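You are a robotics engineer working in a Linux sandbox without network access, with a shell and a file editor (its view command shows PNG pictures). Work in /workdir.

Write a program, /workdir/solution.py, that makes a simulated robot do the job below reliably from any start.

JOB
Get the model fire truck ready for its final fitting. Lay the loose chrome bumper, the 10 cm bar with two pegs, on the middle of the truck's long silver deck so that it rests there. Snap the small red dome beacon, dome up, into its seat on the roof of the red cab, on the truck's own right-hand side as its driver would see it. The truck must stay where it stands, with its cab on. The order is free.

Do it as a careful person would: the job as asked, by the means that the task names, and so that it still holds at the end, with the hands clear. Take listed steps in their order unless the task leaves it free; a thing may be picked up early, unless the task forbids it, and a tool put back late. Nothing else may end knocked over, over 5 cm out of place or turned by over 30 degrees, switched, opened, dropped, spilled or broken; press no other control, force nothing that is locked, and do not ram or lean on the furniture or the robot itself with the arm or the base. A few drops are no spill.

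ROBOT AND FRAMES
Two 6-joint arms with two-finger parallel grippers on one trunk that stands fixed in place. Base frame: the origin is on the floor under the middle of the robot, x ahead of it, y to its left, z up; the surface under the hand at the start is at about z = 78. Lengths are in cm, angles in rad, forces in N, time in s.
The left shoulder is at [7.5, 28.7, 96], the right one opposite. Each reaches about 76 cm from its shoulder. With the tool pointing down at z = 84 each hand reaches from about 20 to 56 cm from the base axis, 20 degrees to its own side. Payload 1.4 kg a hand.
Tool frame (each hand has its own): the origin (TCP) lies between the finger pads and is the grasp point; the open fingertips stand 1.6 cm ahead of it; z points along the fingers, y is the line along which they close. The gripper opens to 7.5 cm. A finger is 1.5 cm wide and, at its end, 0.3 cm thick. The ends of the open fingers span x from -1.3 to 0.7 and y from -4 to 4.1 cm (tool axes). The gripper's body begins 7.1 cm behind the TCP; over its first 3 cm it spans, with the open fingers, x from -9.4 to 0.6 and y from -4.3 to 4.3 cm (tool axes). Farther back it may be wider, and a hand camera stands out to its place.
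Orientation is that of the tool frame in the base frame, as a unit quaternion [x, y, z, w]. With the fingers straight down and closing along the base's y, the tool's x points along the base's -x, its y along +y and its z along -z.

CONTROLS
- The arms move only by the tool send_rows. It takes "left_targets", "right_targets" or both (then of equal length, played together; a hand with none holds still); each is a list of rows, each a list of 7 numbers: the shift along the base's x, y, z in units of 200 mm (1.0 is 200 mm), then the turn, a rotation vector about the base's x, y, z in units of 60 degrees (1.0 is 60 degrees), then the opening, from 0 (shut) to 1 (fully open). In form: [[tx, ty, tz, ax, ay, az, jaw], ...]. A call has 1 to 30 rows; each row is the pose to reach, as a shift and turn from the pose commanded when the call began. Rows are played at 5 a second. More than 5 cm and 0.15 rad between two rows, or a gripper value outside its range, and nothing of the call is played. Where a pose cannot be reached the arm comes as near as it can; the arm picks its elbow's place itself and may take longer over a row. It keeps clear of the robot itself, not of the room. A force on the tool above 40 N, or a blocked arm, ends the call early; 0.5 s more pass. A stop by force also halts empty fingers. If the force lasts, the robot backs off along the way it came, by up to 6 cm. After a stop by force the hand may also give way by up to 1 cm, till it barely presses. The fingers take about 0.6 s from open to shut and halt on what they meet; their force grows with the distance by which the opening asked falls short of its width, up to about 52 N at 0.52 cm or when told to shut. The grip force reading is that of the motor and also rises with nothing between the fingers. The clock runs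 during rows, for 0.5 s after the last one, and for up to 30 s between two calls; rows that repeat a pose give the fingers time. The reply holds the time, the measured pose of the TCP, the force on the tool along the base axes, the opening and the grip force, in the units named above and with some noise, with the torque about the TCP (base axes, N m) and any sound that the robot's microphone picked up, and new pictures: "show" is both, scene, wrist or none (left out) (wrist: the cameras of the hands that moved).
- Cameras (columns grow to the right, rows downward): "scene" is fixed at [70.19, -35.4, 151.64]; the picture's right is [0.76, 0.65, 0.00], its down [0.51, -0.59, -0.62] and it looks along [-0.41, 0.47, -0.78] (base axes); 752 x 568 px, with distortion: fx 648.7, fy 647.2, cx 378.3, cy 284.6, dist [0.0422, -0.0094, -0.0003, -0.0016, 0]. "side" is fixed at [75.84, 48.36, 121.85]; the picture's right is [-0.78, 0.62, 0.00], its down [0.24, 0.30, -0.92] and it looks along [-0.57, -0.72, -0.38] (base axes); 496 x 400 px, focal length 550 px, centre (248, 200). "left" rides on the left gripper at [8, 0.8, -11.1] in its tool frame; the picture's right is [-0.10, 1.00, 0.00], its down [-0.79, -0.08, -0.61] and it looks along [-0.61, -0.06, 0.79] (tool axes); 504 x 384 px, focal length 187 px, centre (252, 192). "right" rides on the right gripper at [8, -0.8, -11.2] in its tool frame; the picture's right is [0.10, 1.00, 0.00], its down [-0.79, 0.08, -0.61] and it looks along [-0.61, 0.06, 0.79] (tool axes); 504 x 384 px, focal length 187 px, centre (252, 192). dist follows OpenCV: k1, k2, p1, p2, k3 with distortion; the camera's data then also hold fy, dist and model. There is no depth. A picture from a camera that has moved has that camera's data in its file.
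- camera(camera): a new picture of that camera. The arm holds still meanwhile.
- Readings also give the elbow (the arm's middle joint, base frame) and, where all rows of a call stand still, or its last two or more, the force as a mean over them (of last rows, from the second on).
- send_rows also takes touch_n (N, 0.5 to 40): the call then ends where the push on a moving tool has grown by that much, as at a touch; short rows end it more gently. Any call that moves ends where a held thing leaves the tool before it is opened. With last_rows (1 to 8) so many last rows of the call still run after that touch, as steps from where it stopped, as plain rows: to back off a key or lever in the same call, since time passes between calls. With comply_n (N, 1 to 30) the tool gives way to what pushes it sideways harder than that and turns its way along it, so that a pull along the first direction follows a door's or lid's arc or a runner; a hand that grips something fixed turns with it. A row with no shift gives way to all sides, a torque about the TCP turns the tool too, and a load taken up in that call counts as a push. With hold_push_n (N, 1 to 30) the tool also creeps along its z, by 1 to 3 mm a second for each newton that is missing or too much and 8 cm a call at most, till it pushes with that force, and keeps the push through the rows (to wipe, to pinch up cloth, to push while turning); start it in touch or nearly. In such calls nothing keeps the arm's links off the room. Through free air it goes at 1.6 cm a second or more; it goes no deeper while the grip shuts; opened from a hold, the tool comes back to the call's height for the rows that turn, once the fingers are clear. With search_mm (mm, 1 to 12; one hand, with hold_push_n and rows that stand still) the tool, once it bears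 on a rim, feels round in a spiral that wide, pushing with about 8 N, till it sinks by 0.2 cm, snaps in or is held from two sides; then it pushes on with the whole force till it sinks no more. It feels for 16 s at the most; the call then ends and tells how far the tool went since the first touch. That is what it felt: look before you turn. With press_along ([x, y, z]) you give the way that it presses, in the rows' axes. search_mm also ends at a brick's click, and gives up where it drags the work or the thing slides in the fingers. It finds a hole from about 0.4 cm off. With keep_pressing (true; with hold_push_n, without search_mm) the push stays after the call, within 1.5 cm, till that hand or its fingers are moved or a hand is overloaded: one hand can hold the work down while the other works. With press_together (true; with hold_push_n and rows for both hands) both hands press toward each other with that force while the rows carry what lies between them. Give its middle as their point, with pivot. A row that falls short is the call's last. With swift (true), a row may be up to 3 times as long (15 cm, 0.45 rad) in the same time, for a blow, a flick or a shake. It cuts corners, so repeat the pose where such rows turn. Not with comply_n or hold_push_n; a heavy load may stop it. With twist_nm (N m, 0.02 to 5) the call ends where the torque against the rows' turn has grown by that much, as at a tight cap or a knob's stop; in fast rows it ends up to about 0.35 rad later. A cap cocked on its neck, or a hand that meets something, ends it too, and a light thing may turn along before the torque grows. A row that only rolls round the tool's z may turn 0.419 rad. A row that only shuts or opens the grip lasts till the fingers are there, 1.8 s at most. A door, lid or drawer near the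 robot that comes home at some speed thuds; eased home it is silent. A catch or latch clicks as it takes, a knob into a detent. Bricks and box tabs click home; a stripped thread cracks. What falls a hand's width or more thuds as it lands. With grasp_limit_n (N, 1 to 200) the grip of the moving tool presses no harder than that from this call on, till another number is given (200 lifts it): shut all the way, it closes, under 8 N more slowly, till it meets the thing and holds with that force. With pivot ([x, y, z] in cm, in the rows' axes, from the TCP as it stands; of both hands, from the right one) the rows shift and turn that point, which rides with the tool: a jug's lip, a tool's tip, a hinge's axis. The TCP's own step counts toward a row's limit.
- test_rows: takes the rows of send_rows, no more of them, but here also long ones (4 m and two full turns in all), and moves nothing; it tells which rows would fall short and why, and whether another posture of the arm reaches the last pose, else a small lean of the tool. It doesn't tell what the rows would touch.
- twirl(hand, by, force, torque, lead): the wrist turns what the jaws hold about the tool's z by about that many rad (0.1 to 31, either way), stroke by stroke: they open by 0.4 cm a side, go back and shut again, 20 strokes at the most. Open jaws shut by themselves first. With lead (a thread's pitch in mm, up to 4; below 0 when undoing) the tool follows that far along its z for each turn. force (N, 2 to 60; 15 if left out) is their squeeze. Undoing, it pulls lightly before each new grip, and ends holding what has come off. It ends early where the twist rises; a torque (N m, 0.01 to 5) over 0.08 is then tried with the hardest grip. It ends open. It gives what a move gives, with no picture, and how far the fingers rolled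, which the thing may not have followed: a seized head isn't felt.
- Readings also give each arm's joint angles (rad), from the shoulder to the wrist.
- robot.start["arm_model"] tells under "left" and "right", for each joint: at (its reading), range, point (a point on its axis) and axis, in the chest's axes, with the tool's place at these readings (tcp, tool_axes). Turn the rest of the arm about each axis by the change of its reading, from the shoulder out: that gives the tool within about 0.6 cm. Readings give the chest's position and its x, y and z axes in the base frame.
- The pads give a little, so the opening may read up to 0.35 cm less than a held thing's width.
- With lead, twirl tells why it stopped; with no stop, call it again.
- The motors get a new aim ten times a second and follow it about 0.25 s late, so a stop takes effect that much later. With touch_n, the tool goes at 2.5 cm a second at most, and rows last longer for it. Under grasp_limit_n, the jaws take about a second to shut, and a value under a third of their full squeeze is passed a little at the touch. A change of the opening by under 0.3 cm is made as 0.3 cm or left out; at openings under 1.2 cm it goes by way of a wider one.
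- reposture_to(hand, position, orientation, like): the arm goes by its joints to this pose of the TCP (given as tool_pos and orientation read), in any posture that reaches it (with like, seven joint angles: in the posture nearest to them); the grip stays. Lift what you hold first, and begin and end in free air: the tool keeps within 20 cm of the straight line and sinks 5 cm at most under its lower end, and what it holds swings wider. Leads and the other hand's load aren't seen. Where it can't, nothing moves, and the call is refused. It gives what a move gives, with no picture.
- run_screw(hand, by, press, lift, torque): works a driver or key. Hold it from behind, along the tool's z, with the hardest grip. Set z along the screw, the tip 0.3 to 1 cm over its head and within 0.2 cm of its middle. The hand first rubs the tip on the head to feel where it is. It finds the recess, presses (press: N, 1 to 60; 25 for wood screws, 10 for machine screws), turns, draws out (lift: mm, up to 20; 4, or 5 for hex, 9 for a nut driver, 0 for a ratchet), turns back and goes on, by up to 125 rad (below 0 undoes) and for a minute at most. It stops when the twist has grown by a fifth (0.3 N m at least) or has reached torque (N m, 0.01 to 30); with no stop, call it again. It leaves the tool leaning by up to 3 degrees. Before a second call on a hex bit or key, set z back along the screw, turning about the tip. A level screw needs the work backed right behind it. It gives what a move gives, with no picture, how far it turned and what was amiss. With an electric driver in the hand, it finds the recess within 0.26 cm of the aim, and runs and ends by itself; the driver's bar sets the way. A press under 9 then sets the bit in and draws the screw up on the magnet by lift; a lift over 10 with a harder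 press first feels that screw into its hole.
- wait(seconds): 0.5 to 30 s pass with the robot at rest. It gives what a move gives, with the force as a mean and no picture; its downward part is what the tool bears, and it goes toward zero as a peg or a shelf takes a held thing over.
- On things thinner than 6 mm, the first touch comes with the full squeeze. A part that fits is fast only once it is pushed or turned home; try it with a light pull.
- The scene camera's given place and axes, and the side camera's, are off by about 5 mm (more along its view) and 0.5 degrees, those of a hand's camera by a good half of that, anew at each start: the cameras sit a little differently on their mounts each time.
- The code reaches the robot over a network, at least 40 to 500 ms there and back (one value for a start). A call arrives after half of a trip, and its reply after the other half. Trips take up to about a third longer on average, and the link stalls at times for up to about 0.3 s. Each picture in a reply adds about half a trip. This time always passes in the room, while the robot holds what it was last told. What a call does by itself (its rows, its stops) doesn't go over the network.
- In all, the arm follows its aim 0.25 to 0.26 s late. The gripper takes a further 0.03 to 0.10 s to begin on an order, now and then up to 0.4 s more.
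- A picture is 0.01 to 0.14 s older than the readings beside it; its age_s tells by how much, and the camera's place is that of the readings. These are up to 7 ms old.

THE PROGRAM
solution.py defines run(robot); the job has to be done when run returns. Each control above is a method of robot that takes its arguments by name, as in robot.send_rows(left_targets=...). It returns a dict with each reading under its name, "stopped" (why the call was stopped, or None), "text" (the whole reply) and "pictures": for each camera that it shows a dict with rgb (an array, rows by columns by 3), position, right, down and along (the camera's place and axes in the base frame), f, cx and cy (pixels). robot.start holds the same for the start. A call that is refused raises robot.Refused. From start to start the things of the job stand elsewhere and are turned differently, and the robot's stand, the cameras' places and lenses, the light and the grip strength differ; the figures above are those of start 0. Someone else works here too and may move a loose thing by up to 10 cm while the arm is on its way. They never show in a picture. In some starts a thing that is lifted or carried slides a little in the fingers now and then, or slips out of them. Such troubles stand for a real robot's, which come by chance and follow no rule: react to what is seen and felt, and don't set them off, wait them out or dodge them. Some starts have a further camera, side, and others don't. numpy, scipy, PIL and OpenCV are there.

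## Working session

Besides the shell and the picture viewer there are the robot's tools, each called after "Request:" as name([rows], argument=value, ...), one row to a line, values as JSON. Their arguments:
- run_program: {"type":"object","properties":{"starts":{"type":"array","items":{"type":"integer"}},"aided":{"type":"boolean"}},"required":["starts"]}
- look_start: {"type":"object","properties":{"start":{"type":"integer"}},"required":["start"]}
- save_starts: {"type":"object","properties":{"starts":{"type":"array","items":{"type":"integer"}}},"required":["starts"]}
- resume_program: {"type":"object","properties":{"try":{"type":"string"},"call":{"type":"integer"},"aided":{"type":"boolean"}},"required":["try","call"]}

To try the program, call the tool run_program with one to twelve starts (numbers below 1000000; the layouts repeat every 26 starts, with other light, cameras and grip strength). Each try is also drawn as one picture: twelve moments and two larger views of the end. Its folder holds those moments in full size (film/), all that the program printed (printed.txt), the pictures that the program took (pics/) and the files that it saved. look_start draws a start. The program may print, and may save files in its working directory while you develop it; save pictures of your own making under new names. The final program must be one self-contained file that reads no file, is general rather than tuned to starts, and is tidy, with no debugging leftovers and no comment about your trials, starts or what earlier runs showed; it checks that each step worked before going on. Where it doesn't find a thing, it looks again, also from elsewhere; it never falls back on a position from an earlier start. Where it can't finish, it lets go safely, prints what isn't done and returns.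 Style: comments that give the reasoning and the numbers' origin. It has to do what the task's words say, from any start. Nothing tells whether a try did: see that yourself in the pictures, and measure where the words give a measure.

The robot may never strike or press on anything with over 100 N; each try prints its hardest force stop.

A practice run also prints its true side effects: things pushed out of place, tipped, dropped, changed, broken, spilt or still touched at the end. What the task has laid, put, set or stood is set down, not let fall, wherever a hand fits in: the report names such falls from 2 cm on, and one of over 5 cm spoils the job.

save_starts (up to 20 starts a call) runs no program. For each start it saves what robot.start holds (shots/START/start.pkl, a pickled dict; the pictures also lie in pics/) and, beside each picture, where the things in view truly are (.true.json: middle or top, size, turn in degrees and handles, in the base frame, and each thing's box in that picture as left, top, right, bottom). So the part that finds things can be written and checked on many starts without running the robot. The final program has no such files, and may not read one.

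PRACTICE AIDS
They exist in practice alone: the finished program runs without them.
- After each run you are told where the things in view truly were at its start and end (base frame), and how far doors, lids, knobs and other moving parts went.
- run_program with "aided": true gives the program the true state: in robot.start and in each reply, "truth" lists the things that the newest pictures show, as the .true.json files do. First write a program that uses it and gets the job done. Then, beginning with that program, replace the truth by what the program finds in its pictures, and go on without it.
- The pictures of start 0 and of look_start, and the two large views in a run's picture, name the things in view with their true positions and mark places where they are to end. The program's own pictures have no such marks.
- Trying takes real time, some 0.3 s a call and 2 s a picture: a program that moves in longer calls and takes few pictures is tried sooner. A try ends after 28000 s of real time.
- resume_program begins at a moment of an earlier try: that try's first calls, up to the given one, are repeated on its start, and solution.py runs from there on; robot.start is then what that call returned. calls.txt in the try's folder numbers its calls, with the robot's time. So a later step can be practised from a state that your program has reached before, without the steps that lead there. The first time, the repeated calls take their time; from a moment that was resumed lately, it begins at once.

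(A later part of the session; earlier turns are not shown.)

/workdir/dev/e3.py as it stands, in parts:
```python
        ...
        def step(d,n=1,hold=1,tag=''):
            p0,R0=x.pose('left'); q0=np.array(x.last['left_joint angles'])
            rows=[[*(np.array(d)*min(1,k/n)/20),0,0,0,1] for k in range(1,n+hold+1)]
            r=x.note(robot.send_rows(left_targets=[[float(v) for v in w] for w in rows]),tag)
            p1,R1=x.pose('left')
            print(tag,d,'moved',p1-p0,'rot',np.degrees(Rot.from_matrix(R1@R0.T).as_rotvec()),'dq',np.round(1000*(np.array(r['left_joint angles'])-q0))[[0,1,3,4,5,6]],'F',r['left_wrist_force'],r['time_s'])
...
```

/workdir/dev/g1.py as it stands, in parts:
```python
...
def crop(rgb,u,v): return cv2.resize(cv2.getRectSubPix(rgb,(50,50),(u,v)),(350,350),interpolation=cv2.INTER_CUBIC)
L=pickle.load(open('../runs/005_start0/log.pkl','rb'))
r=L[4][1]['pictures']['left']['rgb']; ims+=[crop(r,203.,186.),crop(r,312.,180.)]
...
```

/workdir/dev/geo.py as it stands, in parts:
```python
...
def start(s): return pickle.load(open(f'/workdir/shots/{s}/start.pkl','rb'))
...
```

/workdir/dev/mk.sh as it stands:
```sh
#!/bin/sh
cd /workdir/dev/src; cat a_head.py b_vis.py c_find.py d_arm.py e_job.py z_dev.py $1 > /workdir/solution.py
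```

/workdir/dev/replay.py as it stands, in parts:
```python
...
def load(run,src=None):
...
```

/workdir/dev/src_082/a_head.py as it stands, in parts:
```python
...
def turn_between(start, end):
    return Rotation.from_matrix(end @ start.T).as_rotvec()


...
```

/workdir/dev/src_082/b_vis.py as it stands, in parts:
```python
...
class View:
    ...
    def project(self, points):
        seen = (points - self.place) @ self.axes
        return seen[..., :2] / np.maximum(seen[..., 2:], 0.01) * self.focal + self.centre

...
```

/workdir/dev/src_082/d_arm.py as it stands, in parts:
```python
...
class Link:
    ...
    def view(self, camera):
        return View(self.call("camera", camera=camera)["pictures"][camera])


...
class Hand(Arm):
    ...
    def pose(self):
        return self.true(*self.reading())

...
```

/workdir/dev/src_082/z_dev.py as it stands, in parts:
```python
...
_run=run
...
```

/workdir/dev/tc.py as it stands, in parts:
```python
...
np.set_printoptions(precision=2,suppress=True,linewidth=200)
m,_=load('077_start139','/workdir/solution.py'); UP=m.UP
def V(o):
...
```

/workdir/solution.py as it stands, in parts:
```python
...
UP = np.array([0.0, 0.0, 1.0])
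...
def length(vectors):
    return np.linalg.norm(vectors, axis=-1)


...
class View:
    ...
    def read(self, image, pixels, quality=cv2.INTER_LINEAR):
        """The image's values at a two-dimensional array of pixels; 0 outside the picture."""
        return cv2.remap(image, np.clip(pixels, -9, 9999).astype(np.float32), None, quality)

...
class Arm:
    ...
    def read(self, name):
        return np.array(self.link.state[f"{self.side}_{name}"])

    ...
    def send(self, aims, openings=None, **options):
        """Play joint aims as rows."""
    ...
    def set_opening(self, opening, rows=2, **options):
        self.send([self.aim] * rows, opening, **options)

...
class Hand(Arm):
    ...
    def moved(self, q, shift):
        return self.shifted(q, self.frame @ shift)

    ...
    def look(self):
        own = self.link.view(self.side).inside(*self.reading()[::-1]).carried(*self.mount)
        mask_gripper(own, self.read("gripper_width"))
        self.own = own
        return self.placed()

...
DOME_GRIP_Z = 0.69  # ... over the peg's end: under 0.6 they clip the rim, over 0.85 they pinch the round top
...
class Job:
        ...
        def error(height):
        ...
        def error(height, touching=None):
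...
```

View /workdir/dev/m.png

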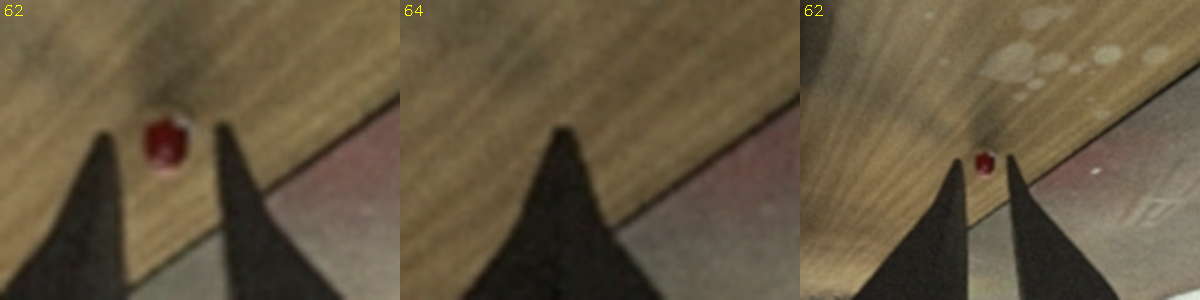

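```bash
cd /workdir/dev; cat replay.py; cat td.py | head -50
```

```text
# replay a logged run with its own solution.py; usage: from replay import *; m,robot=load('034_start0')
import pickle,glob,cv2,numpy as np,types,os,sys
sys.path.insert(0,'/workdir/dev')
import geo
class Fake:
    class Refused(Exception): pass
    def __init__(s,start,log): s.start,s.log,s.n=start,log,0
    def __getattr__(s,name):
        def f(**kw):
            c,st=s.log[s.n]; s.n+=1
            assert c==name,(c,name,s.n)
            r=dict(st); r['pictures']={k:dict(v,rgb=cv2.imdecode(v['rgb'],1)) for k,v in st['pictures'].items()}
            return r
        return f
def load(run,src=None):
    d='/workdir/runs/'+run; log=pickle.load(open(d+'/log.pkl','rb'))
    s=int(run.split('start')[1])
    start=pickle.load(open(d+'/start.pkl','rb')) if os.path.exists(d+'/start.pkl') else geo.start(s)
    m=types.ModuleType('m'); os.makedirs('/tmp/rp',exist_ok=True); os.chdir('/tmp/rp')
    exec(compile(open(src or d+'/solution.py').read(),'sol','exec'),m.__dict__)
    m.SAVE=False
    return m,Fake(start,log)
from tc import *
for r in sys.argv[1:]:
    O=pickle.load(open('/tmp/tb_%s.pkl'%r.replace('_','_start'),'rb'))
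    k=max(i for i,o in enumerate(O) if o['by']=='error'); off=O[k]['offset']
    pose=lambda o:(o['pose'][0]-o['offset']+off,o['pose'][1])
    own0=V(O[k])
    def placed(o):
        v=V(o); v.place,v.axes=own0.place,own0.axes; return v.carried(*pose(o)[::-1])
    ref=placed(O[k]); p,R=pose(O[k]); T=open('/workdir/runs/%s/notes.txt'%r.replace('_','_start')).read()
    import re
    print(r,'final height %.2f'%(p[2]+m.lowest_tip(R,.75)-78),re.findall(r'plan left (\(.*?\))',T),re.findall(r'closed <.*\] (t\d+) .*> (.*)',T),'tip',R[2])
    for o in O[1:]:
        if o['by']!='feel': continue
        v=placed(o); f,g,n=follow_table(ref,v); R=f.axes@own0.axes.T; p=f.place-R@own0.place; pr,Rr=pose(o)
        tip=np.array([.59,0,1.6])
        print('  ',o['n'],'read h %.2f true h %.2f'%(pr[2]+m.lowest_tip(Rr,2.8)-78,p[2]+m.lowest_tip(R,2.8)-78),p+R@tip-pr-Rr@tip,np.degrees(m.turn_between(Rr,R)),g,n)
```

```bash
cd /workdir/dev; cat > tg.py <<'E'
from replay import *
import multiprocessing as mp,io,contextlib,re
def one(run):
    m,robot=load(run); R=[]; S={}
    awt=m.align_with_table
    class Done(Exception): pass
    def hook(view,before):
        f=awt(view,before); hand=sys._getframe(1).f_locals['hand']
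        own=hand.own; tip=np.array([.59,0,1.6])
        T=lambda v:(v.place+v.axes@own.axes.T@(tip-own.place))[2]-78
        if f is not None: R.append((T(before),T(view),T(f),f.place[2]-view.place[2]+T(view),np.degrees(m.turn_between(view.axes,f.axes))@hand.pose()[1][:,1]))
        return f
    m.align_with_table=hook
    nt=m.note
    def note(*w):
        if w[0]=='closed': S['w']=w[2]; S['t']=m._S['roof beacon']['tilt']; S['j']=w[3][2]; raise Done
    m.note=note
    with contextlib.redirect_stdout(io.StringIO()):
        try: m._run(robot)
        except Done: pass
    R=np.array(R); d=R[:,2]-R[:,3]
    return '%s n%d touch %.2f | last: used %.2f cam %.2f tip %.2f | tip-cam med %.2f sd %.2f rot %.2f| w %.2f t%d jump %.2f'%(run,len(R),R[0,0],R[-1,1],R[-1,3],R[-1,2],np.median(d),d.std(),np.median(R[:,4]),S['w'],S['t'],S['j'])
if __name__=='__main__':
    runs=[os.path.basename(d) for a in sys.argv[1:] for d in sorted(glob.glob('/workdir/runs/%s*'%a))]
    for l in mp.Pool(4).map(one,runs): print(l)
E
nproc; time python3 tg.py 082
```

```text
2multiprocessing.pool.RemoteTraceback: 
"""
Traceback (most recent call last):
  File "/workdir/dev/tg.py", line 21, in one
    R=np.array(R); d=R[:,2]-R[:,3]
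                     ~^^^^^
IndexError: too many indices for array: array is 1-dimensional, but 2 were indexed
"""

The above exception was the direct cause of the following exception:

Traceback (most recent call last):
  File "/workdir/dev/tg.py", line 25, in <module>
    for l in mp.Pool(4).map(one,runs): print(l)
             ~~~~~~~~~~~~~~^^^^^^^^^^
IndexError: too many indices for array: array is 1-dimensional, but 2 were indexed

real	0m22.970s
user	0m42.781s
sys	0m0.742s
```

```bash
cd /workdir/dev; grep "before close" ../runs/082_*/notes.txt | sed 's/<.*>//; s/..\/runs\///; s/notes.txt//'; sed -i 's/    R=np.array(R); d=/    if not R: return run+" no tracking"\n    R=np.array(R); d=/; s/Pool(4)/Pool(2)/' tg.py; python3 tg.py 082
```

```text
082_start143/:#91 before close  [ 0.42 -0.    1.56] 32 32 [0.02 0.06 0.08] 
082_start144/:#43 before close  [ 0.43 -0.    1.6 ] 9 0 [9.2 9.2 9.2] 
082_start145/:#71 before close  [ 0.44 -0.    1.59] 23 23 [0.05 0.07 0.09] 
082_start146/:#37 before close  [0.44 0.   1.61] 7 7 [0.01 0.02 0.06] 
082_start147/:#48 before close  [ 0.47 -0.    1.59] 12 12 [0.02 0.03 0.05] 
082_start148/:#37 before close  [0.36 0.   1.57] 5 5 [0.   0.01 0.01] 
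082_start149/:#33 before close  [0.38 0.   1.58] 5 4 [-0.    0.03  0.07] 
082_start150/:#62 before close  [0.4  0.   1.55] 18 18 [-0.06 -0.04 -0.01] 
082_start151/:#56 before close  [0.43 0.   1.6 ] 15 15 [0.03 0.05 0.06] 
082_start152/:#56 before close  [ 0.41 -0.    1.62] 15 15 [0.06 0.08 0.12] 
082_start143 n32 touch 0.17 | last: used 0.69 cam 0.69 tip 0.69 | tip-cam med -0.01 sd 0.01 rot 0.03| w 0.59 t0 jump 0.01
082_start144 no tracking
082_start145 n23 touch 0.19 | last: used 0.71 cam 0.73 tip 0.72 | tip-cam med 0.00 sd 0.01 rot -0.01| w 0.59 t0 jump 0.00
082_start146 n7 touch 0.10 | last: used 0.73 cam 0.72 tip 0.71 | tip-cam med -0.01 sd 0.01 rot 0.06| w 0.58 t2 jump 0.01
082_start147 n12 touch 0.18 | last: used 0.73 cam 0.73 tip 0.71 | tip-cam med -0.02 sd 0.01 rot 0.07| w 0.60 t0 jump 0.08
082_start148 n5 touch 0.15 | last: used 0.69 cam 0.69 tip 0.69 | tip-cam med 0.00 sd 0.01 rot -0.01| w 0.60 t7 jump 0.14
082_start149 n4 touch 0.17 | last: used 0.68 cam 0.70 tip 0.69 | tip-cam med -0.02 sd 0.02 rot 0.06| w 0.61 t0 jump 0.00
082_start150 n18 touch 0.16 | last: used 0.66 cam 0.68 tip 0.69 | tip-cam med 0.02 sd 0.01 rot -0.11| w 0.00 t112 jump 0.00
082_start151 n15 touch 0.19 | last: used 0.73 cam 0.72 tip 0.72 | tip-cam med -0.00 sd 0.01 rot -0.00| w 0.60 t4 jump -0.01
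082_start152 n15 touch 0.17 | last: used 0.73 cam 0.74 tip 0.72 | tip-cam med -0.01 sd 0.01 rot 0.06| w 0.59 t2 jump 0.01
```

```bash
cd /workdir/dev; python3 - <<'E'
import pickle,cv2,numpy as np
ims=[]
for run,n in (('082_start150',14),('082_start150',26),('082_start151',56),('077_start139',49)):
    L=pickle.load(open('/workdir/runs/%s/log.pkl'%run,'rb'))
    p=list(L[n-1][1]['pictures'].values())[0]; im=cv2.imdecode(p['rgb'],1); ims.append(cv2.putText(im,run+' %d'%n,(3,15),0,.5,(255,255,0)))
cv2.imwrite('m.png',np.vstack([np.hstack(ims[:2]),np.hstack(ims[2:])])[...,::-1])
E
```

```text
(no output)
```

View /workdir/dev/m.png

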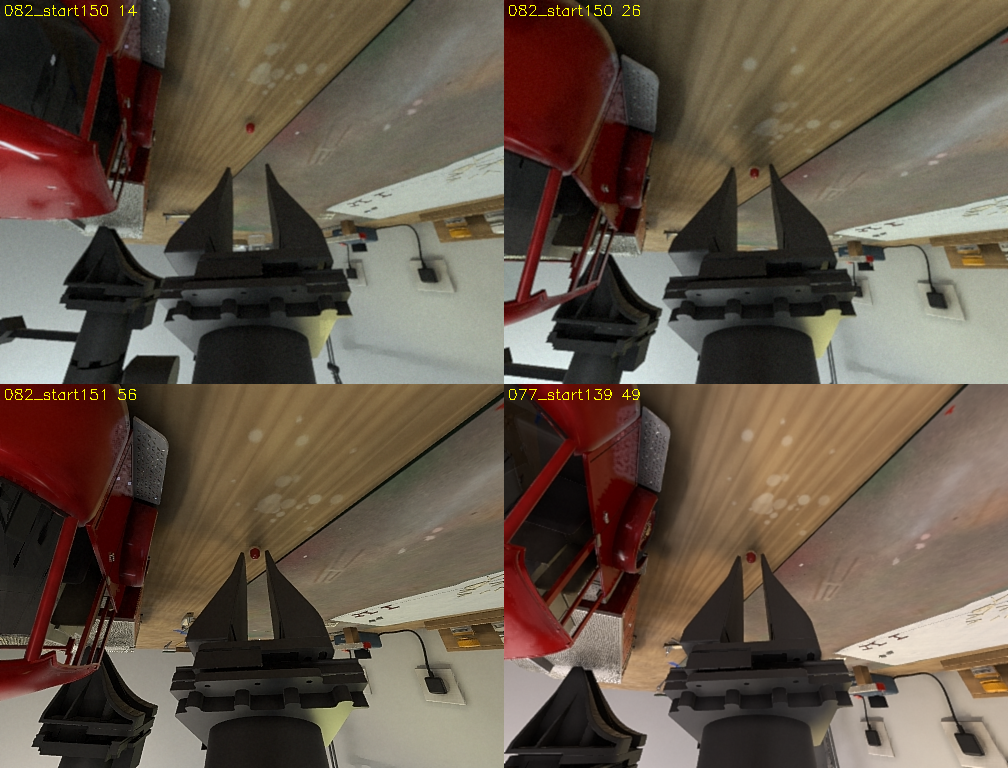

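```bash
cd /workdir/dev; cat > zz.sh <<'E'
#!/bin/sh
python3 - "$1" <<'P'
import sys
open('/workdir/solution.py','w').write(open('/workdir/dev/z1.py').read().replace('STEPS',sys.argv[1]))
P
E
chmod +x zz.sh; cat > z1.py <<'E'
import numpy as np
def run(robot):
    p0=[None]
    def go(o,n=1,d=(0,0,0),**k):
        r=robot.send_rows(left_targets=[[*(np.array(d)*(i+1)/n/20),0,0,0,o/7.5] for i in range(n)],**k); c=robot.camera(camera='left'); b=[t for t in c['truth'] if 'beacon' in t['name']]
        if p0[0] is None: p0[0]=np.array(r['left_tool_pos'])
        print(o,d,k,(r['left_tool_pos']-p0[0]).round(2),'w',r['left_gripper_width'],'F',r['left_grasp_force'],np.array(r['left_wrist_force']).round(),[(t['centre'],t['tilt']) for t in b],r['time_s'],r['stopped'])
    STEPS
E
./zz.sh "go(1.6); go(0.65); go(0.65,3); go(0.3); go(0); go(0,3,(0,0,2))"
```

```text
(no output)
```

Request:
resume_program(try="082_start150", call=62, aided=true)

```text
start 150: the program ran to its end; ended at 112 s after 12 calls; force stops 0; side effects: truck is still touched; picture: runs/083_start150/film.png
truly, at the start (base frame, cm): chrome bumper middle [56.6, -19.3, 79.4], turned 124.0 degrees; truck deck top [45.2, -3.8, 83.8], turned -90.0 degrees; truck cab middle [45.0, 14.8, 83.8], turned -90.0 degrees; front left wheel middle [40.8, 12.5, 80.1], turned to -0.0 degrees (shut 0.0, open 360.0); boom rest middle [45.0, 7.3, 85.1], turned -90.0 degrees; front right wheel middle [49.2, 12.5, 80.1], turned to -0.0 degrees (shut 0.0, open 360.0); model fire truck middle [44.9, -2.9, 82.1], turned -90.0 degrees; roof beacon middle [57.0, 12.0, 78.6], turned -90.0 degrees; rear left wheel middle [41.5, -15.4, 80.1], turned to -0.0 degrees (shut 0.0, open 360.0); rear right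 wheel middle [48.4, -15.4, 80.1], turned to -0.0 degrees (shut 0.0, open 360.0); wax tin middle [65.5, -43.0, 78.7], turned -90.0 degrees; dusting brush middle [60.7, -63.4, 78.5], turned -89.0 degrees
truly, at the end (base frame, cm): chrome bumper middle [56.6, -19.3, 79.4], turned 124.0 degrees; truck deck top [45.2, -4.0, 83.8], turned -90.0 degrees; truck cab middle [45.0, 14.6, 83.8], turned -90.0 degrees; roof beacon middle [57.0, 10.7, 78.5], turned -159.0 degrees; rear right wheel middle [48.5, -15.6, 80.1], turned to 5.4 degrees (shut 0.0, open 360.0); rear left wheel middle [41.6, -15.6, 80.1], turned to 5.4 degrees (shut 0.0, open 360.0); front right wheel middle [49.2, 12.3, 80.1], turned to 5.2 degrees (shut 0.0, open 360.0); boom rest middle [45.0, 7.2, 85.1], turned -90.0 degrees; model fire truck middle [44.9, -3.1, 82.1], turned -90.0 degrees; front left wheel middle [40.8, 12.3, 80.1], turned to 5.3 degrees (shut 0.0, open 360.0); mirror stay middle [83.7, 20.0, 78.4], turned -90.0 degrees; mirror head middle [85.2, 18.0, 78.5], turned -90.0 degrees; ladder bracket middle [86.0, 7.6, 78.5], turned 129.0 degrees; mirror stay middle [86.7, 16.6, 78.5], turned -90.0 degrees; ladder bracket middle [86.3, 3.9, 78.5], turned -98.0 degrees; mirror stay middle [87.0, 19.6, 78.5], turned -90.0 degrees
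truly, parts that move: front left wheel turns from 0 (shut) to 360 (open) degrees: -0 at the start, -0 to 5.3 on the way, 5.3 at the end; front right wheel turns from 0 (shut) to 360 (open) degrees: -0 at the start, -0 to 5.2 on the way, 5.2 at the end; rear left wheel turns from 0 (shut) to 360 (open) degrees: -0 at the start, -0 to 5.4 on the way, 5.4 at the end; rear right wheel turns from 0 (shut) to 360 (open) degrees: -0 at the start, -0 to 5.4 on the way, 5.4 at the end
1.6 (0, 0, 0) {} [0. 0. 0.] w 1.56 F 0.1 [0. 1. 0.] [([57.0, 12.0, 78.6], 0)] 103.5 None
0.65 (0, 0, 0) {} [ 0.   -0.02  0.01] w 0.6 F 0.0 [ 1. -1. -0.] [([57.1, 10.4, 78.6], 137)] 105.1 None
0.65 (0, 0, 0) {} [ 0.   -0.03  0.01] w 0.6 F 0.1 [-0. -0.  1.] [([57.0, 10.7, 78.5], 104)] 106.6 None
0.3 (0, 0, 0) {} [ 0.   -0.01  0.02] w 0.35 F 0.1 [ 3. -1.  0.] [([57.0, 10.7, 78.5], 104)] 108.2 None
0 (0, 0, 0) {} [0.01 0.01 0.01] w 0.0 F 42.1 [-1.  0.  1.] [([57.0, 10.7, 78.5], 104)] 109.8 None
0 (0, 0, 2) {} [-0.18  0.03  1.01] w 0.0 F 42.8 [12. -2. -1.] [([57.0, 10.7, 78.5], 104)] 111.3 None
```

```bash
cd /workdir/dev; cat > th.py <<'E'
from replay import *
import multiprocessing as mp,io,contextlib,re
def one(run):
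    m,robot=load(run); S={}
    class Done(Exception): pass
    def note(*w):
        if w[0]=='before close':
            hand=w[1]; S['own']=hand.own; S['held']=w[2]; S['w0']=hand.read('gripper_width'); S['R']=hand.pose()[1]; S['mount']=hand.mount
            S['rgb']=cv2.imdecode(robot.log[robot.n-1][1]['pictures']['left']['rgb'],1)
        if w[0]=='closed': S['w']=w[2]; S['t']=m._S['roof beacon']['tilt']; raise Done
    m.note=note
    with contextlib.redirect_stdout(io.StringIO()):
        try: m._run(robot)
        except Done: pass
    own=S['own']; c=own.project(np.array([.4,0,1.6])); Z=9
    px=c+np.moveaxis(np.mgrid[-120:120,-165:165][::-1],0,-1)/Z
    im=cv2.remap(S['rgb'],px.astype(np.float32),None,cv2.INTER_CUBIC); im=np.clip(im*(150/np.percentile(im,80)),0,255).astype(np.uint8)
    f=m.FINGER+[0,S['w0']/2,0]
    for ch in (f,f*[1,-1,1]): cv2.polylines(im,[((own.project(ch)-c)*Z+[165,120]).round().astype(np.int32)],False,(0,255,255),1)
    cv2.circle(im,tuple(((own.project(S['held'])-c)*Z+[165,120]).round().astype(int)),3,(0,255,0),1)
    return cv2.putText(im,'%s w%.2f t%d'%(run,S['w'],S['t']),(3,15),0,.5,(255,255,0))
if __name__=='__main__':
    ims=mp.Pool(2).map(one,[a.replace('_','_start') for a in sys.argv[1:]])
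    while len(ims)%3: ims.append(ims[0]*0)
    cv2.imwrite('/workdir/dev/m.png',np.vstack([np.hstack(ims[i:i+3]) for i in range(0,len(ims),3)])[...,::-1])
E
python3 th.py 082_150 082_152 082_145 082_146 077_139 077_141
```

```text
(no output)
```

View /workdir/dev/m.png

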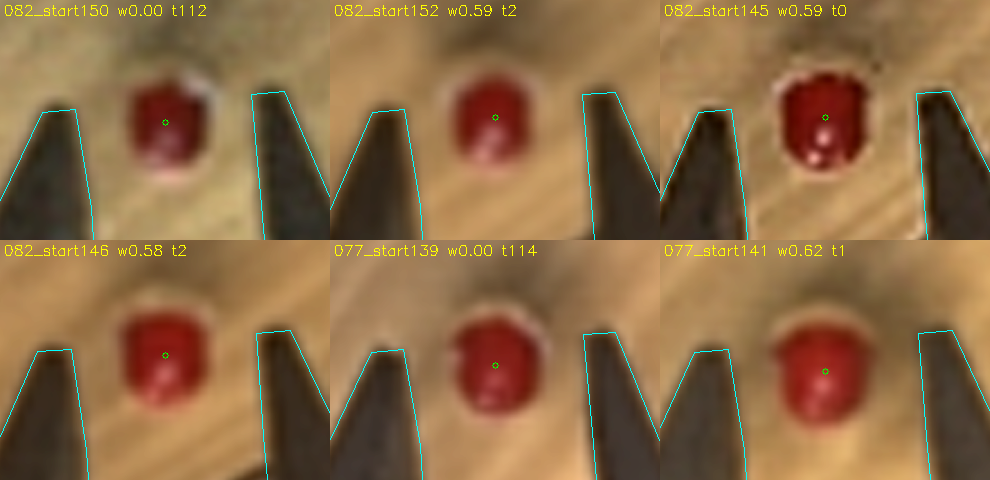

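```bash
cd /workdir/dev; cat > ti.py <<'E'
import glob,re,sys,pickle,numpy as np
np.set_printoptions(precision=2,suppress=True,linewidth=200)
for run in sys.argv[1:]:
  for d in sorted(glob.glob('/workdir/runs/%s*'%run)):
    T=open(d+'/notes.txt').read(); L=pickle.load(open(d+'/log.pkl','rb'))
    m=re.search(r'#(\d+) closed <.*\] t(\d+).*> (\S+)',T); T=T[:m.start()]
    print(d.split('/')[-1],re.findall(r'plan left (\(.*?\))',T)[-1],'t',m[2],'w',m[3],*['\n     %s F%s M%s'%(f,np.array(L[int(n)-1][1]['left_wrist_force']).round(),np.array(L[int(n)-1][1]['left_moment'])) for n,f in re.findall(r'#(\d+) touch <l.*> \S+ (\S+)',T)[-1:]],end='\n')
E
python3 ti.py 082 077 | paste - - 
```

```text
082_start143 (20.50 -50 24) t 0 w 0.59 	     -0.00 F[-4.  2.  2.] M[-0.05 -0.05  0.02]
082_start144 (28.07 -50 30) t 1 w 0.59 	     -0.02 F[-9.  5.  2.] M[ 0.02 -0.05 -0.03]
082_start145 (27.12 -55 30) t 0 w 0.59 	     -0.01 F[-3.  2.  3.] M[-0.04 -0.06  0.  ]
082_start146 (27.59 -50 30) t 2 w 0.58 	     0.04 F[ 4. -1.  1.] M[ 0.04 -0.04  0.04]
082_start147 (65.50 -55 33) t 0 w 0.6 	     -0.11 F[-9.  2.  2.] M[-0.04 -0.03 -0.01]
082_start148 (17.50 -50 21) t 7 w 0.6 	     -0.02 F[ 4. -2.  4.] M[0.08 0.07 0.03]
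082_start149 (20.50 -50 24) t 0 w 0.61 	     -0.02 F[ 4. -2.  3.] M[ 0.    0.15 -0.09]
082_start150 (29.61 -55 30) t 112 w 0.0 	     0.00 F[ 3. -1.  4.] M[ 0.05 -0.01  0.04]
082_start151 (24.12 -55 27) t 4 w 0.6 	     0.01 F[-3.  1.  2.] M[ 0.   -0.02 -0.09]
082_start152 (31.33 -55 30) t 2 w 0.59 	     0.09 F[ 5. -2.  3.] M[-0.04  0.18  0.03]
077_start131 (27.12 -55 30) t 2 w 0.58 	     0.02 F[-1.  0.  2.] M[0.   0.02 0.01]
077_start132 (17.50 -50 21) t 1 w 0.59 	     -0.02 F[-7.  2.  2.] M[-0.01 -0.07  0.03]
077_start137 (26.77 -50 30) t 2 w 0.61 	     0.03 F[ 7. -1.  4.] M[0.09 0.09 0.07]
077_start138 (23.50 -50 27) t 1 w 0.59 	     0.05 F[-1.  0.  3.] M[0.07 0.11 0.  ]
077_start139 (12.12 -55 15) t 114 w 0.0 	     -0.04 F[-2.  1.  3.] M[ 0.02 -0.06  0.01]
077_start140 (47.99 -50 30) t 3 w 0.59 	     0.04 F[-1.  1.  1.] M[ 0.05 -0.03  0.01]
077_start141 (8.50 -50 12) t 1 w 0.62 	     -0.06 F[-6.  2.  3.] M[-0.04  0.08 -0.03]
077_start142 (28.91 -50 30) t 2 w 0.57 	     0.01 F[-8.  3.  2.] M[-0.11 -0.05 -0.08]
```

```bash
cd /workdir/dev; ./zz.sh "go(1.6); [go(w,2) for w in (1.2,0.9,1.3,0.85,1.3,0.8,1.3,0.75)]"
```

```text
(no output)
```

Request:
resume_program(try="082_start150", call=62, aided=true)

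```text
start 150: the program ran to its end; ended at 116 s after 18 calls; force stops 0; side effects: truck is still touched; picture: runs/084_start150/film.png
truly, at the start (base frame, cm): chrome bumper middle [56.6, -19.3, 79.4], turned 124.0 degrees; truck deck top [45.2, -3.8, 83.8], turned -90.0 degrees; truck cab middle [45.0, 14.8, 83.8], turned -90.0 degrees; front left wheel middle [40.8, 12.5, 80.1], turned to -0.0 degrees (shut 0.0, open 360.0); boom rest middle [45.0, 7.3, 85.1], turned -90.0 degrees; front right wheel middle [49.2, 12.5, 80.1], turned to -0.0 degrees (shut 0.0, open 360.0); model fire truck middle [44.9, -2.9, 82.1], turned -90.0 degrees; roof beacon middle [57.0, 12.0, 78.6], turned -90.0 degrees; rear left wheel middle [41.5, -15.4, 80.1], turned to -0.0 degrees (shut 0.0, open 360.0); rear right wheel middle [48.4, -15.4, 80.1], turned to -0.0 degrees (shut 0.0, open 360.0); wax tin middle [65.5, -43.0, 78.7], turned -90.0 degrees; dusting brush middle [60.7, -63.4, 78.5], turned -89.0 degrees
truly, at the end (base frame, cm): chrome bumper middle [56.6, -19.3, 79.4], turned 124.0 degrees; truck deck top [45.2, -4.0, 83.8], turned -90.0 degrees; truck cab middle [45.0, 14.6, 83.8], turned -90.0 degrees; roof beacon middle [57.0, 12.0, 78.6], turned -90.0 degrees; rear right wheel middle [48.5, -15.6, 80.1], turned to 5.4 degrees (shut 0.0, open 360.0); rear left wheel middle [41.6, -15.6, 80.1], turned to 5.5 degrees (shut 0.0, open 360.0); front right wheel middle [49.2, 12.3, 80.1], turned to 5.3 degrees (shut 0.0, open 360.0); model fire truck middle [44.9, -3.1, 82.1], turned -90.0 degrees; boom rest middle [45.0, 7.1, 85.1], turned -90.0 degrees; front left wheel middle [40.8, 12.3, 80.1], turned to 5.4 degrees (shut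 0.0, open 360.0); mirror stay middle [83.7, 20.0, 78.4], turned -90.0 degrees; mirror head middle [85.2, 18.0, 78.5], turned -90.0 degrees; ladder bracket middle [86.0, 7.6, 78.5], turned 129.0 degrees; mirror stay middle [86.7, 16.6, 78.5], turned -90.0 degrees; ladder bracket middle [86.3, 3.9, 78.5], turned -98.0 degrees; mirror stay middle [87.0, 19.6, 78.5], turned -90.0 degrees
truly, parts that move: front left wheel turns from 0 (shut) to 360 (open) degrees: -0 at the start, -0 to 5.4 on the way, 5.4 at the end; front right wheel turns from 0 (shut) to 360 (open) degrees: -0 at the start, -0 to 5.3 on the way, 5.3 at the end; rear left wheel turns from 0 (shut) to 360 (open) degrees: -0 at the start, -0 to 5.5 on the way, 5.5 at the end; rear right wheel turns from 0 (shut) to 360 (open) degrees: -0 at the start, -0 to 5.4 on the way, 5.4 at the end
1.6 (0, 0, 0) {} [0. 0. 0.] w 1.56 F 0.1 [-1. -0.  0.] [([57.0, 12.0, 78.6], 0)] 103.5 None
1.2 (0, 0, 0) {} [0.01 0.02 0.  ] w 1.15 F 0.0 [-1.  1.  0.] [([57.0, 12.0, 78.6], 0)] 104.8 None
0.9 (0, 0, 0) {} [ 0.   -0.02  0.  ] w 0.92 F 0.0 [ 0. -0.  0.] [([57.0, 12.0, 78.6], 0)] 106.6 None
1.3 (0, 0, 0) {} [0. 0. 0.] w 1.31 F 0.1 [ 0. -0. -0.] [([57.0, 12.0, 78.6], 0)] 107.9 None
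0.85 (0, 0, 0) {} [0.01 0.02 0.  ] w 0.85 F 0.0 [-1.  0.  1.] [([57.0, 12.0, 78.6], 0)] 109.4 None
1.3 (0, 0, 0) {} [-0.01 -0.03  0.  ] w 1.33 F 0.1 [2. 0. 1.] [([57.0, 12.0, 78.6], 0)] 110.9 None
0.8 (0, 0, 0) {} [0. 0. 0.] w 0.87 F 0.1 [ 0.  0. -0.] [([57.0, 12.0, 78.6], 0)] 112.4 None
1.3 (0, 0, 0) {} [0.01 0.01 0.  ] w 1.29 F 0.0 [0. 0. 0.] [([57.0, 12.0, 78.6], 0)] 113.9 None
0.75 (0, 0, 0) {} [ 0.   -0.01  0.  ] w 0.76 F 0.0 [ 0. -0. -0.] [([57.0, 12.0, 78.6], 0)] 115.4 None
```

```bash
cd /workdir/dev; ./zz.sh "go(1.6); [(go(w,2),robot.send_rows(left_targets=[[0]*6+[1.3/7.5]])) for w in (0.75,0.72,0.69,0.66,0.63,0.6,0.55,0.5)]"
```

```text
(no output)
```

Request:
resume_program(try="082_start150", call=62, aided=true)

```text
start 150: the program ran to its end; ended at 124 s after 26 calls; force stops 0; side effects: truck is still touched; picture: runs/085_start150/film.png
truly, at the start (base frame, cm): chrome bumper middle [56.6, -19.3, 79.4], turned 124.0 degrees; truck deck top [45.2, -3.8, 83.8], turned -90.0 degrees; truck cab middle [45.0, 14.8, 83.8], turned -90.0 degrees; front left wheel middle [40.8, 12.5, 80.1], turned to -0.0 degrees (shut 0.0, open 360.0); boom rest middle [45.0, 7.3, 85.1], turned -90.0 degrees; front right wheel middle [49.2, 12.5, 80.1], turned to -0.0 degrees (shut 0.0, open 360.0); model fire truck middle [44.9, -2.9, 82.1], turned -90.0 degrees; roof beacon middle [57.0, 12.0, 78.6], turned -90.0 degrees; rear left wheel middle [41.5, -15.4, 80.1], turned to -0.0 degrees (shut 0.0, open 360.0); rear right wheel middle [48.4, -15.4, 80.1], turned to -0.0 degrees (shut 0.0, open 360.0); wax tin middle [65.5, -43.0, 78.7], turned -90.0 degrees; dusting brush middle [60.7, -63.4, 78.5], turned -89.0 degrees
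truly, at the end (base frame, cm): chrome bumper middle [56.6, -19.3, 79.4], turned 124.0 degrees; truck deck top [45.2, -4.0, 83.8], turned -90.0 degrees; truck cab middle [45.0, 14.6, 83.8], turned -90.0 degrees; roof beacon middle [56.9, 8.7, 78.5], turned -133.0 degrees; rear right wheel middle [48.5, -15.6, 80.1], turned to 5.5 degrees (shut 0.0, open 360.0); rear left wheel middle [41.6, -15.6, 80.1], turned to 5.5 degrees (shut 0.0, open 360.0); front right wheel middle [49.2, 12.3, 80.1], turned to 5.4 degrees (shut 0.0, open 360.0); model fire truck middle [44.9, -3.1, 82.1], turned -90.0 degrees; boom rest middle [45.0, 7.1, 85.1], turned -90.0 degrees; front left wheel middle [40.8, 12.3, 80.1], turned to 5.4 degrees (shut 0.0, open 360.0); mirror stay middle [83.7, 20.0, 78.4], turned -90.0 degrees; mirror head middle [85.2, 18.0, 78.5], turned -90.0 degrees; ladder bracket middle [86.0, 7.6, 78.5], turned 129.0 degrees; mirror stay middle [86.7, 16.6, 78.5], turned -90.0 degrees; ladder bracket middle [86.3, 3.9, 78.5], turned -98.0 degrees; mirror stay middle [87.0, 19.6, 78.5], turned -90.0 degrees
truly, parts that move: front left wheel turns from 0 (shut) to 360 (open) degrees: -0 at the start, -0 to 5.4 on the way, 5.4 at the end; front right wheel turns from 0 (shut) to 360 (open) degrees: -0 at the start, -0 to 5.4 on the way, 5.4 at the end; rear left wheel turns from 0 (shut) to 360 (open) degrees: -0 at the start, -0 to 5.5 on the way, 5.5 at the end; rear right wheel turns from 0 (shut) to 360 (open) degrees: -0 at the start, -0 to 5.5 on the way, 5.5 at the end
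1.6 (0, 0, 0) {} [0. 0. 0.] w 1.56 F 0.1 [-1. -0.  0.] [([57.0, 12.0, 78.6], 0)] 103.4 None
0.75 (0, 0, 0) {} [0.01 0.02 0.  ] w 0.71 F 0.1 [-1.  1.  0.] [([57.0, 12.0, 78.6], 2)] 104.8 None
0.72 (0, 0, 0) {} [0. 0. 0.] w 0.64 F 0.1 [ 0. -0. -0.] [([57.0, 9.1, 78.6], 144)] 107.3 None
0.69 (0, 0, 0) {} [ 0.   -0.01  0.  ] w 0.69 F 0.1 [0. 0. 1.] [([56.9, 8.7, 78.5], 104)] 109.9 None
0.66 (0, 0, 0) {} [ 0.   -0.01  0.  ] w 0.57 F 0.0 [0. 0. 0.] [([56.9, 8.7, 78.5], 104)] 112.4 None
0.63 (0, 0, 0) {} [0.01 0.02 0.  ] w 0.55 F 0.1 [ 0. -0.  0.] [([56.9, 8.7, 78.5], 104)] 115.0 None
0.6 (0, 0, 0) {} [0.   0.01 0.  ] w 0.51 F 0.3 [1. 0. 0.] [([56.9, 8.7, 78.5], 104)] 117.3 None
0.55 (0, 0, 0) {} [ 0.   -0.01  0.  ] w 0.62 F 0.1 [-0.  0. -0.] [([56.9, 8.7, 78.5], 104)] 120.2 None
0.5 (0, 0, 0) {} [0.01 0.01 0.  ] w 0.44 F 0.1 [-0. -1.  0.] [([56.9, 8.7, 78.5], 104)] 122.7 None
```

```bash
cd /workdir/dev; cat rs.sh; cat > y17.py <<'E'
SAVE=True
class Done(Exception): pass
_home_in=home_in
def home_in(hand,aim,measure,tolerance,tries,openings=None):
    aim,there=_home_in(hand,aim,measure,tolerance,tries,openings)
    if not openings: return aim,there
    F=sys._getframe(1).f_locals; error,touching,R,plan,gx=F['error'],F['touching'],F['R'],F['plan'],F['grip_x']
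    last=np.zeros(3); ahead=-R[:,0]*[1,1,0]; ahead/=length(ahead)
    for z,f,widths in PROBES:
        new=(z-DOME_GRIP_Z)*UP+f*ahead; aim=hand.moved(aim,new-last); last=new
        aim,there=_home_in(hand,aim,lambda:error(z,touching)+f*ahead,lambda e:abs(e@R[:,1])<0.04 and abs(e[2])<0.04 and length(e[:2])<0.08,60,(2.6,1.6))
        e=error(z,touching)+f*ahead; p=hand.pose()[0]; out=[]
        for w in widths:
            hand.set_opening(w,2); hand.look(); b=_S['roof beacon']
            out.append('ask %.2f w %.2f F %.0f t%d dz %.2f'%(w,hand.read('gripper_width'),hand.read('grasp_force'),b['tilt'],(hand.pose()[0]-p)[2]))
            hand.send([hand.aim]*3,[1.1,1.6,1.6]); hand.look()
            if _S['roof beacon']['tilt']>3: break
        print('p%d z %.2f f %.2f'%(plan[2],z-e[2],f-e@ahead),there,' | '.join(out))
        if _S['roof beacon']['tilt']>3: break
    raise Done
Job.persist=lambda self,step,n: step()
_run3=run
def run(robot):
    try: _run3(robot)
    except (Done,Trouble) as t: print('end',t)
PROBES=[(z,0,[0.78]) for z in (0.62,0.56,0.5,0.44,0.38)]
E
./rs.sh y17.py 082_start150 62; tail -3 ../solution.py
```

```text
#!/bin/sh
# rs.sh extra.py RUN CALL
cd /workdir/dev; (echo "RUN,CALL='$2',$3"; cat $1) > /workdir/dev/_x.py; ./mk.sh ../_x.py
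    try: _run3(robot)
    except (Done,Trouble) as t: print('end',t)
PROBES=[(z,0,[0.78]) for z in (0.62,0.56,0.5,0.44,0.38)]
```

Request:
resume_program(try="082_start150", call=62, aided=true)

```text
start 150: the program crashed; ended at 103 s after 0 calls; force stops 0; side effects: truck is still touched; picture: runs/086_start150/film.png
truly, at the start (base frame, cm): chrome bumper middle [56.6, -19.3, 79.4], turned 124.0 degrees; truck deck top [45.2, -3.8, 83.8], turned -90.0 degrees; truck cab middle [45.0, 14.8, 83.8], turned -90.0 degrees; front left wheel middle [40.8, 12.5, 80.1], turned to -0.0 degrees (shut 0.0, open 360.0); boom rest middle [45.0, 7.3, 85.1], turned -90.0 degrees; front right wheel middle [49.2, 12.5, 80.1], turned to -0.0 degrees (shut 0.0, open 360.0); model fire truck middle [44.9, -2.9, 82.1], turned -90.0 degrees; roof beacon middle [57.0, 12.0, 78.6], turned -90.0 degrees; rear left wheel middle [41.5, -15.4, 80.1], turned to -0.0 degrees (shut 0.0, open 360.0); rear right wheel middle [48.4, -15.4, 80.1], turned to -0.0 degrees (shut 0.0, open 360.0); wax tin middle [65.5, -43.0, 78.7], turned -90.0 degrees; dusting brush middle [60.7, -63.4, 78.5], turned -89.0 degrees
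truly, at the end (base frame, cm): chrome bumper middle [56.6, -19.3, 79.4], turned 124.0 degrees; truck deck top [45.2, -4.0, 83.8], turned -90.0 degrees; truck cab middle [45.0, 14.6, 83.8], turned -90.0 degrees; roof beacon middle [57.0, 12.0, 78.6], turned -90.0 degrees; rear right wheel middle [48.5, -15.6, 80.1], turned to 5.0 degrees (shut 0.0, open 360.0); rear left wheel middle [41.6, -15.6, 80.1], turned to 5.1 degrees (shut 0.0, open 360.0); front right wheel middle [49.2, 12.3, 80.1], turned to 4.9 degrees (shut 0.0, open 360.0); model fire truck middle [44.9, -3.1, 82.1], turned -90.0 degrees; boom rest middle [45.0, 7.2, 85.1], turned -90.0 degrees; front left wheel middle [40.8, 12.3, 80.1], turned to 5.0 degrees (shut 0.0, open 360.0); mirror stay middle [83.7, 20.0, 78.4], turned -90.0 degrees; mirror head middle [85.2, 18.0, 78.5], turned -90.0 degrees; ladder bracket middle [86.0, 7.6, 78.5], turned 129.0 degrees; mirror stay middle [86.7, 16.6, 78.5], turned -90.0 degrees; ladder bracket middle [86.3, 3.9, 78.5], turned -98.0 degrees; mirror stay middle [87.0, 19.6, 78.5], turned -90.0 degrees
truly, parts that move: front left wheel turns from 0 (shut) to 360 (open) degrees: -0 at the start, -0 to 5 on the way, 5 at the end; front right wheel turns from 0 (shut) to 360 (open) degrees: -0 at the start, -0 to 4.9 on the way, 4.9 at the end; rear left wheel turns from 0 (shut) to 360 (open) degrees: -0 at the start, -0 to 5.1 on the way, 5.1 at the end; rear right wheel turns from 0 (shut) to 360 (open) degrees: -0 at the start, -0 to 5 on the way, 5 at the end
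Traceback (most recent call last):
  File "solution.py", line 1460, in run
    try: _run3(robot)
         ~~~~~^^^^^^^
  File "solution.py", line 1435, in run
    _run2(robot)
    ~~~~~^^^^^^^
  File "solution.py", line 1421, in run
    try: _run(robot)
         ~~~~^^^^^^^
  File "solution.py", line 1376, in run
    job = Job(robot)
  File "solution.py", line 919, in __init__
    self.first_views = [View(robot.start["pictures"][side]) for side in ("left", "right")]
                             ~~~~~~~~~~~~~~~~~~~~~~~^^^^^^
KeyError: 'right'
```

```bash
cd /workdir/dev; sed -i "s/RUN,CALL='\$2',\$3\"/RUN,CALL=RESUME='\$2',\$3\"/" rs.sh; cat rs.sh; ./rs.sh y17.py 082_start150 62; grep -n "RESUME" ../solution.py
```

```text
#!/bin/sh
# rs.sh extra.py RUN CALL
cd /workdir/dev; (echo "RUN,CALL=RESUME='$2',$3"; cat $1) > /workdir/dev/_x.py; ./mk.sh ../_x.py
1424:RESUME=None
1427:    if RESUME:
1429:        d='/workdir/runs/'+RESUME[0]
1433:            def __getattr__(s,name): return getattr(fake if fake.n<RESUME[1] else real,name)
1436:RUN,CALL=RESUME='082_start150',62
```

Request:
resume_program(try="082_start150", call=62, aided=true)

```text
start 150: the program ran to its end; ended at 380 s after 197 calls; force stops 0; side effects: truck is still touched; picture: runs/087_start150/film.png
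truly, at the start (base frame, cm): chrome bumper middle [56.6, -19.3, 79.4], turned 124.0 degrees; truck deck top [45.2, -3.8, 83.8], turned -90.0 degrees; truck cab middle [45.0, 14.8, 83.8], turned -90.0 degrees; front left wheel middle [40.8, 12.5, 80.1], turned to -0.0 degrees (shut 0.0, open 360.0); boom rest middle [45.0, 7.3, 85.1], turned -90.0 degrees; front right wheel middle [49.2, 12.5, 80.1], turned to -0.0 degrees (shut 0.0, open 360.0); model fire truck middle [44.9, -2.9, 82.1], turned -90.0 degrees; roof beacon middle [57.0, 12.0, 78.6], turned -90.0 degrees; rear left wheel middle [41.5, -15.4, 80.1], turned to -0.0 degrees (shut 0.0, open 360.0); rear right wheel middle [48.4, -15.4, 80.1], turned to -0.0 degrees (shut 0.0, open 360.0); wax tin middle [65.5, -43.0, 78.7], turned -90.0 degrees; dusting brush middle [60.7, -63.4, 78.5], turned -89.0 degrees
truly, at the end (base frame, cm): chrome bumper middle [56.6, -19.3, 79.4], turned 124.0 degrees; truck deck top [45.2, -4.0, 83.8], turned -90.0 degrees; truck cab middle [45.0, 14.6, 83.8], turned -90.0 degrees; roof beacon middle [57.1, 12.0, 78.6], turned -90.0 degrees; rear right wheel middle [48.5, -15.6, 80.1], turned to 5.5 degrees (shut 0.0, open 360.0); rear left wheel middle [41.6, -15.6, 80.1], turned to 5.5 degrees (shut 0.0, open 360.0); front right wheel middle [49.2, 12.3, 80.1], turned to 5.5 degrees (shut 0.0, open 360.0); model fire truck middle [45.0, -3.1, 82.1], turned -90.0 degrees; boom rest middle [45.0, 7.2, 85.1], turned -90.0 degrees; front left wheel middle [40.8, 12.3, 80.1], turned to 5.5 degrees (shut 0.0, open 360.0); mirror stay middle [83.7, 20.0, 78.4], turned -90.0 degrees; mirror head middle [85.2, 18.0, 78.5], turned -90.0 degrees; ladder bracket middle [86.0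, 7.6, 78.5], turned 129.0 degrees; mirror stay middle [86.7, 16.6, 78.5], turned -90.0 degrees; ladder bracket middle [86.3, 3.9, 78.5], turned -98.0 degrees; mirror stay middle [87.0, 19.6, 78.5], turned -90.0 degrees
truly, parts that move: front left wheel turns from 0 (shut) to 360 (open) degrees: -0 at the start, -0 to 5.5 on the way, 5.5 at the end; front right wheel turns from 0 (shut) to 360 (open) degrees: -0 at the start, -0 to 5.5 on the way, 5.5 at the end; rear left wheel turns from 0 (shut) to 360 (open) degrees: -0 at the start, -0 to 5.6 on the way, 5.5 at the end; rear right wheel turns from 0 (shut) to 360 (open) degrees: -0 at the start, -0 to 5.5 on the way, 5.5 at the end
p30 z 0.61 f 0.05 True ask 0.78 w 0.74 F 1 t2 dz 0.03
p30 z 0.54 f -0.02 True ask 0.78 w 0.85 F 0 t2 dz 0.06
p30 z 0.50 f 0.04 True ask 0.78 w 0.81 F 0 t0 dz 0.00
p30 z 0.47 f 0.01 True ask 0.78 w 0.81 F 0 t0 dz -0.06
p30 z 0.39 f -0.00 True ask 0.78 w 0.81 F 0 t1 dz 0.02
end
```

```bash
cd /workdir/dev; sed -i '$d' y17.py; echo "PROBES=[(z,0,[0]) for z in (0.56,0.5,0.44,0.38,0.32,0.26)]" >> y17.py; ./rs.sh y17.py 082_start150 62
```

```text
(no output)
```

Request:
resume_program(try="082_start150", call=62, aided=true)

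```text
start 150: the program ran to its end; ended at 224 s after 88 calls; force stops 0; side effects: truck is still touched; picture: runs/088_start150/film.png
truly, at the start (base frame, cm): chrome bumper middle [56.6, -19.3, 79.4], turned 124.0 degrees; truck deck top [45.2, -3.8, 83.8], turned -90.0 degrees; truck cab middle [45.0, 14.8, 83.8], turned -90.0 degrees; front left wheel middle [40.8, 12.5, 80.1], turned to -0.0 degrees (shut 0.0, open 360.0); boom rest middle [45.0, 7.3, 85.1], turned -90.0 degrees; front right wheel middle [49.2, 12.5, 80.1], turned to -0.0 degrees (shut 0.0, open 360.0); model fire truck middle [44.9, -2.9, 82.1], turned -90.0 degrees; roof beacon middle [57.0, 12.0, 78.6], turned -90.0 degrees; rear left wheel middle [41.5, -15.4, 80.1], turned to -0.0 degrees (shut 0.0, open 360.0); rear right wheel middle [48.4, -15.4, 80.1], turned to -0.0 degrees (shut 0.0, open 360.0); wax tin middle [65.5, -43.0, 78.7], turned -90.0 degrees; dusting brush middle [60.7, -63.4, 78.5], turned -89.0 degrees
truly, at the end (base frame, cm): chrome bumper middle [56.6, -19.3, 79.4], turned 124.0 degrees; truck deck top [45.2, -4.0, 83.8], turned -90.0 degrees; truck cab middle [45.0, 14.6, 83.8], turned -90.0 degrees; roof beacon middle [57.1, 12.2, 78.5], turned -82.0 degrees; rear right wheel middle [48.5, -15.6, 80.1], turned to 5.5 degrees (shut 0.0, open 360.0); rear left wheel middle [41.6, -15.6, 80.1], turned to 5.5 degrees (shut 0.0, open 360.0); front right wheel middle [49.2, 12.3, 80.1], turned to 5.5 degrees (shut 0.0, open 360.0); model fire truck middle [44.9, -3.1, 82.1], turned -90.0 degrees; boom rest middle [45.0, 7.1, 85.1], turned -90.0 degrees; front left wheel middle [40.8, 12.3, 80.1], turned to 5.5 degrees (shut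 0.0, open 360.0); mirror stay middle [83.7, 20.0, 78.4], turned -90.0 degrees; mirror head middle [85.2, 18.0, 78.5], turned -90.0 degrees; ladder bracket middle [86.0, 7.6, 78.5], turned 129.0 degrees; mirror stay middle [86.7, 16.6, 78.5], turned -90.0 degrees; ladder bracket middle [86.3, 3.9, 78.5], turned -98.0 degrees; mirror stay middle [87.0, 19.6, 78.5], turned -90.0 degrees
truly, parts that move: front left wheel turns from 0 (shut) to 360 (open) degrees: -0 at the start, -0 to 5.5 on the way, 5.5 at the end; front right wheel turns from 0 (shut) to 360 (open) degrees: -0 at the start, -0 to 5.5 on the way, 5.5 at the end; rear left wheel turns from 0 (shut) to 360 (open) degrees: -0 at the start, -0 to 5.6 on the way, 5.5 at the end; rear right wheel turns from 0 (shut) to 360 (open) degrees: -0 at the start, -0 to 5.5 on the way, 5.5 at the end
p30 z 0.56 f -0.06 True ask 0.00 w 0.57 F 55 t3 dz 0.00
p30 z 0.54 f 0.03 True ask 0.00 w 0.60 F 55 t2 dz 0.00
p30 z 0.43 f -0.04 True ask 0.00 w 0.60 F 55 t2 dz 0.00
p30 z 0.40 f -0.01 True ask 0.00 w 0.60 F 55 t5 dz -0.03
end
```

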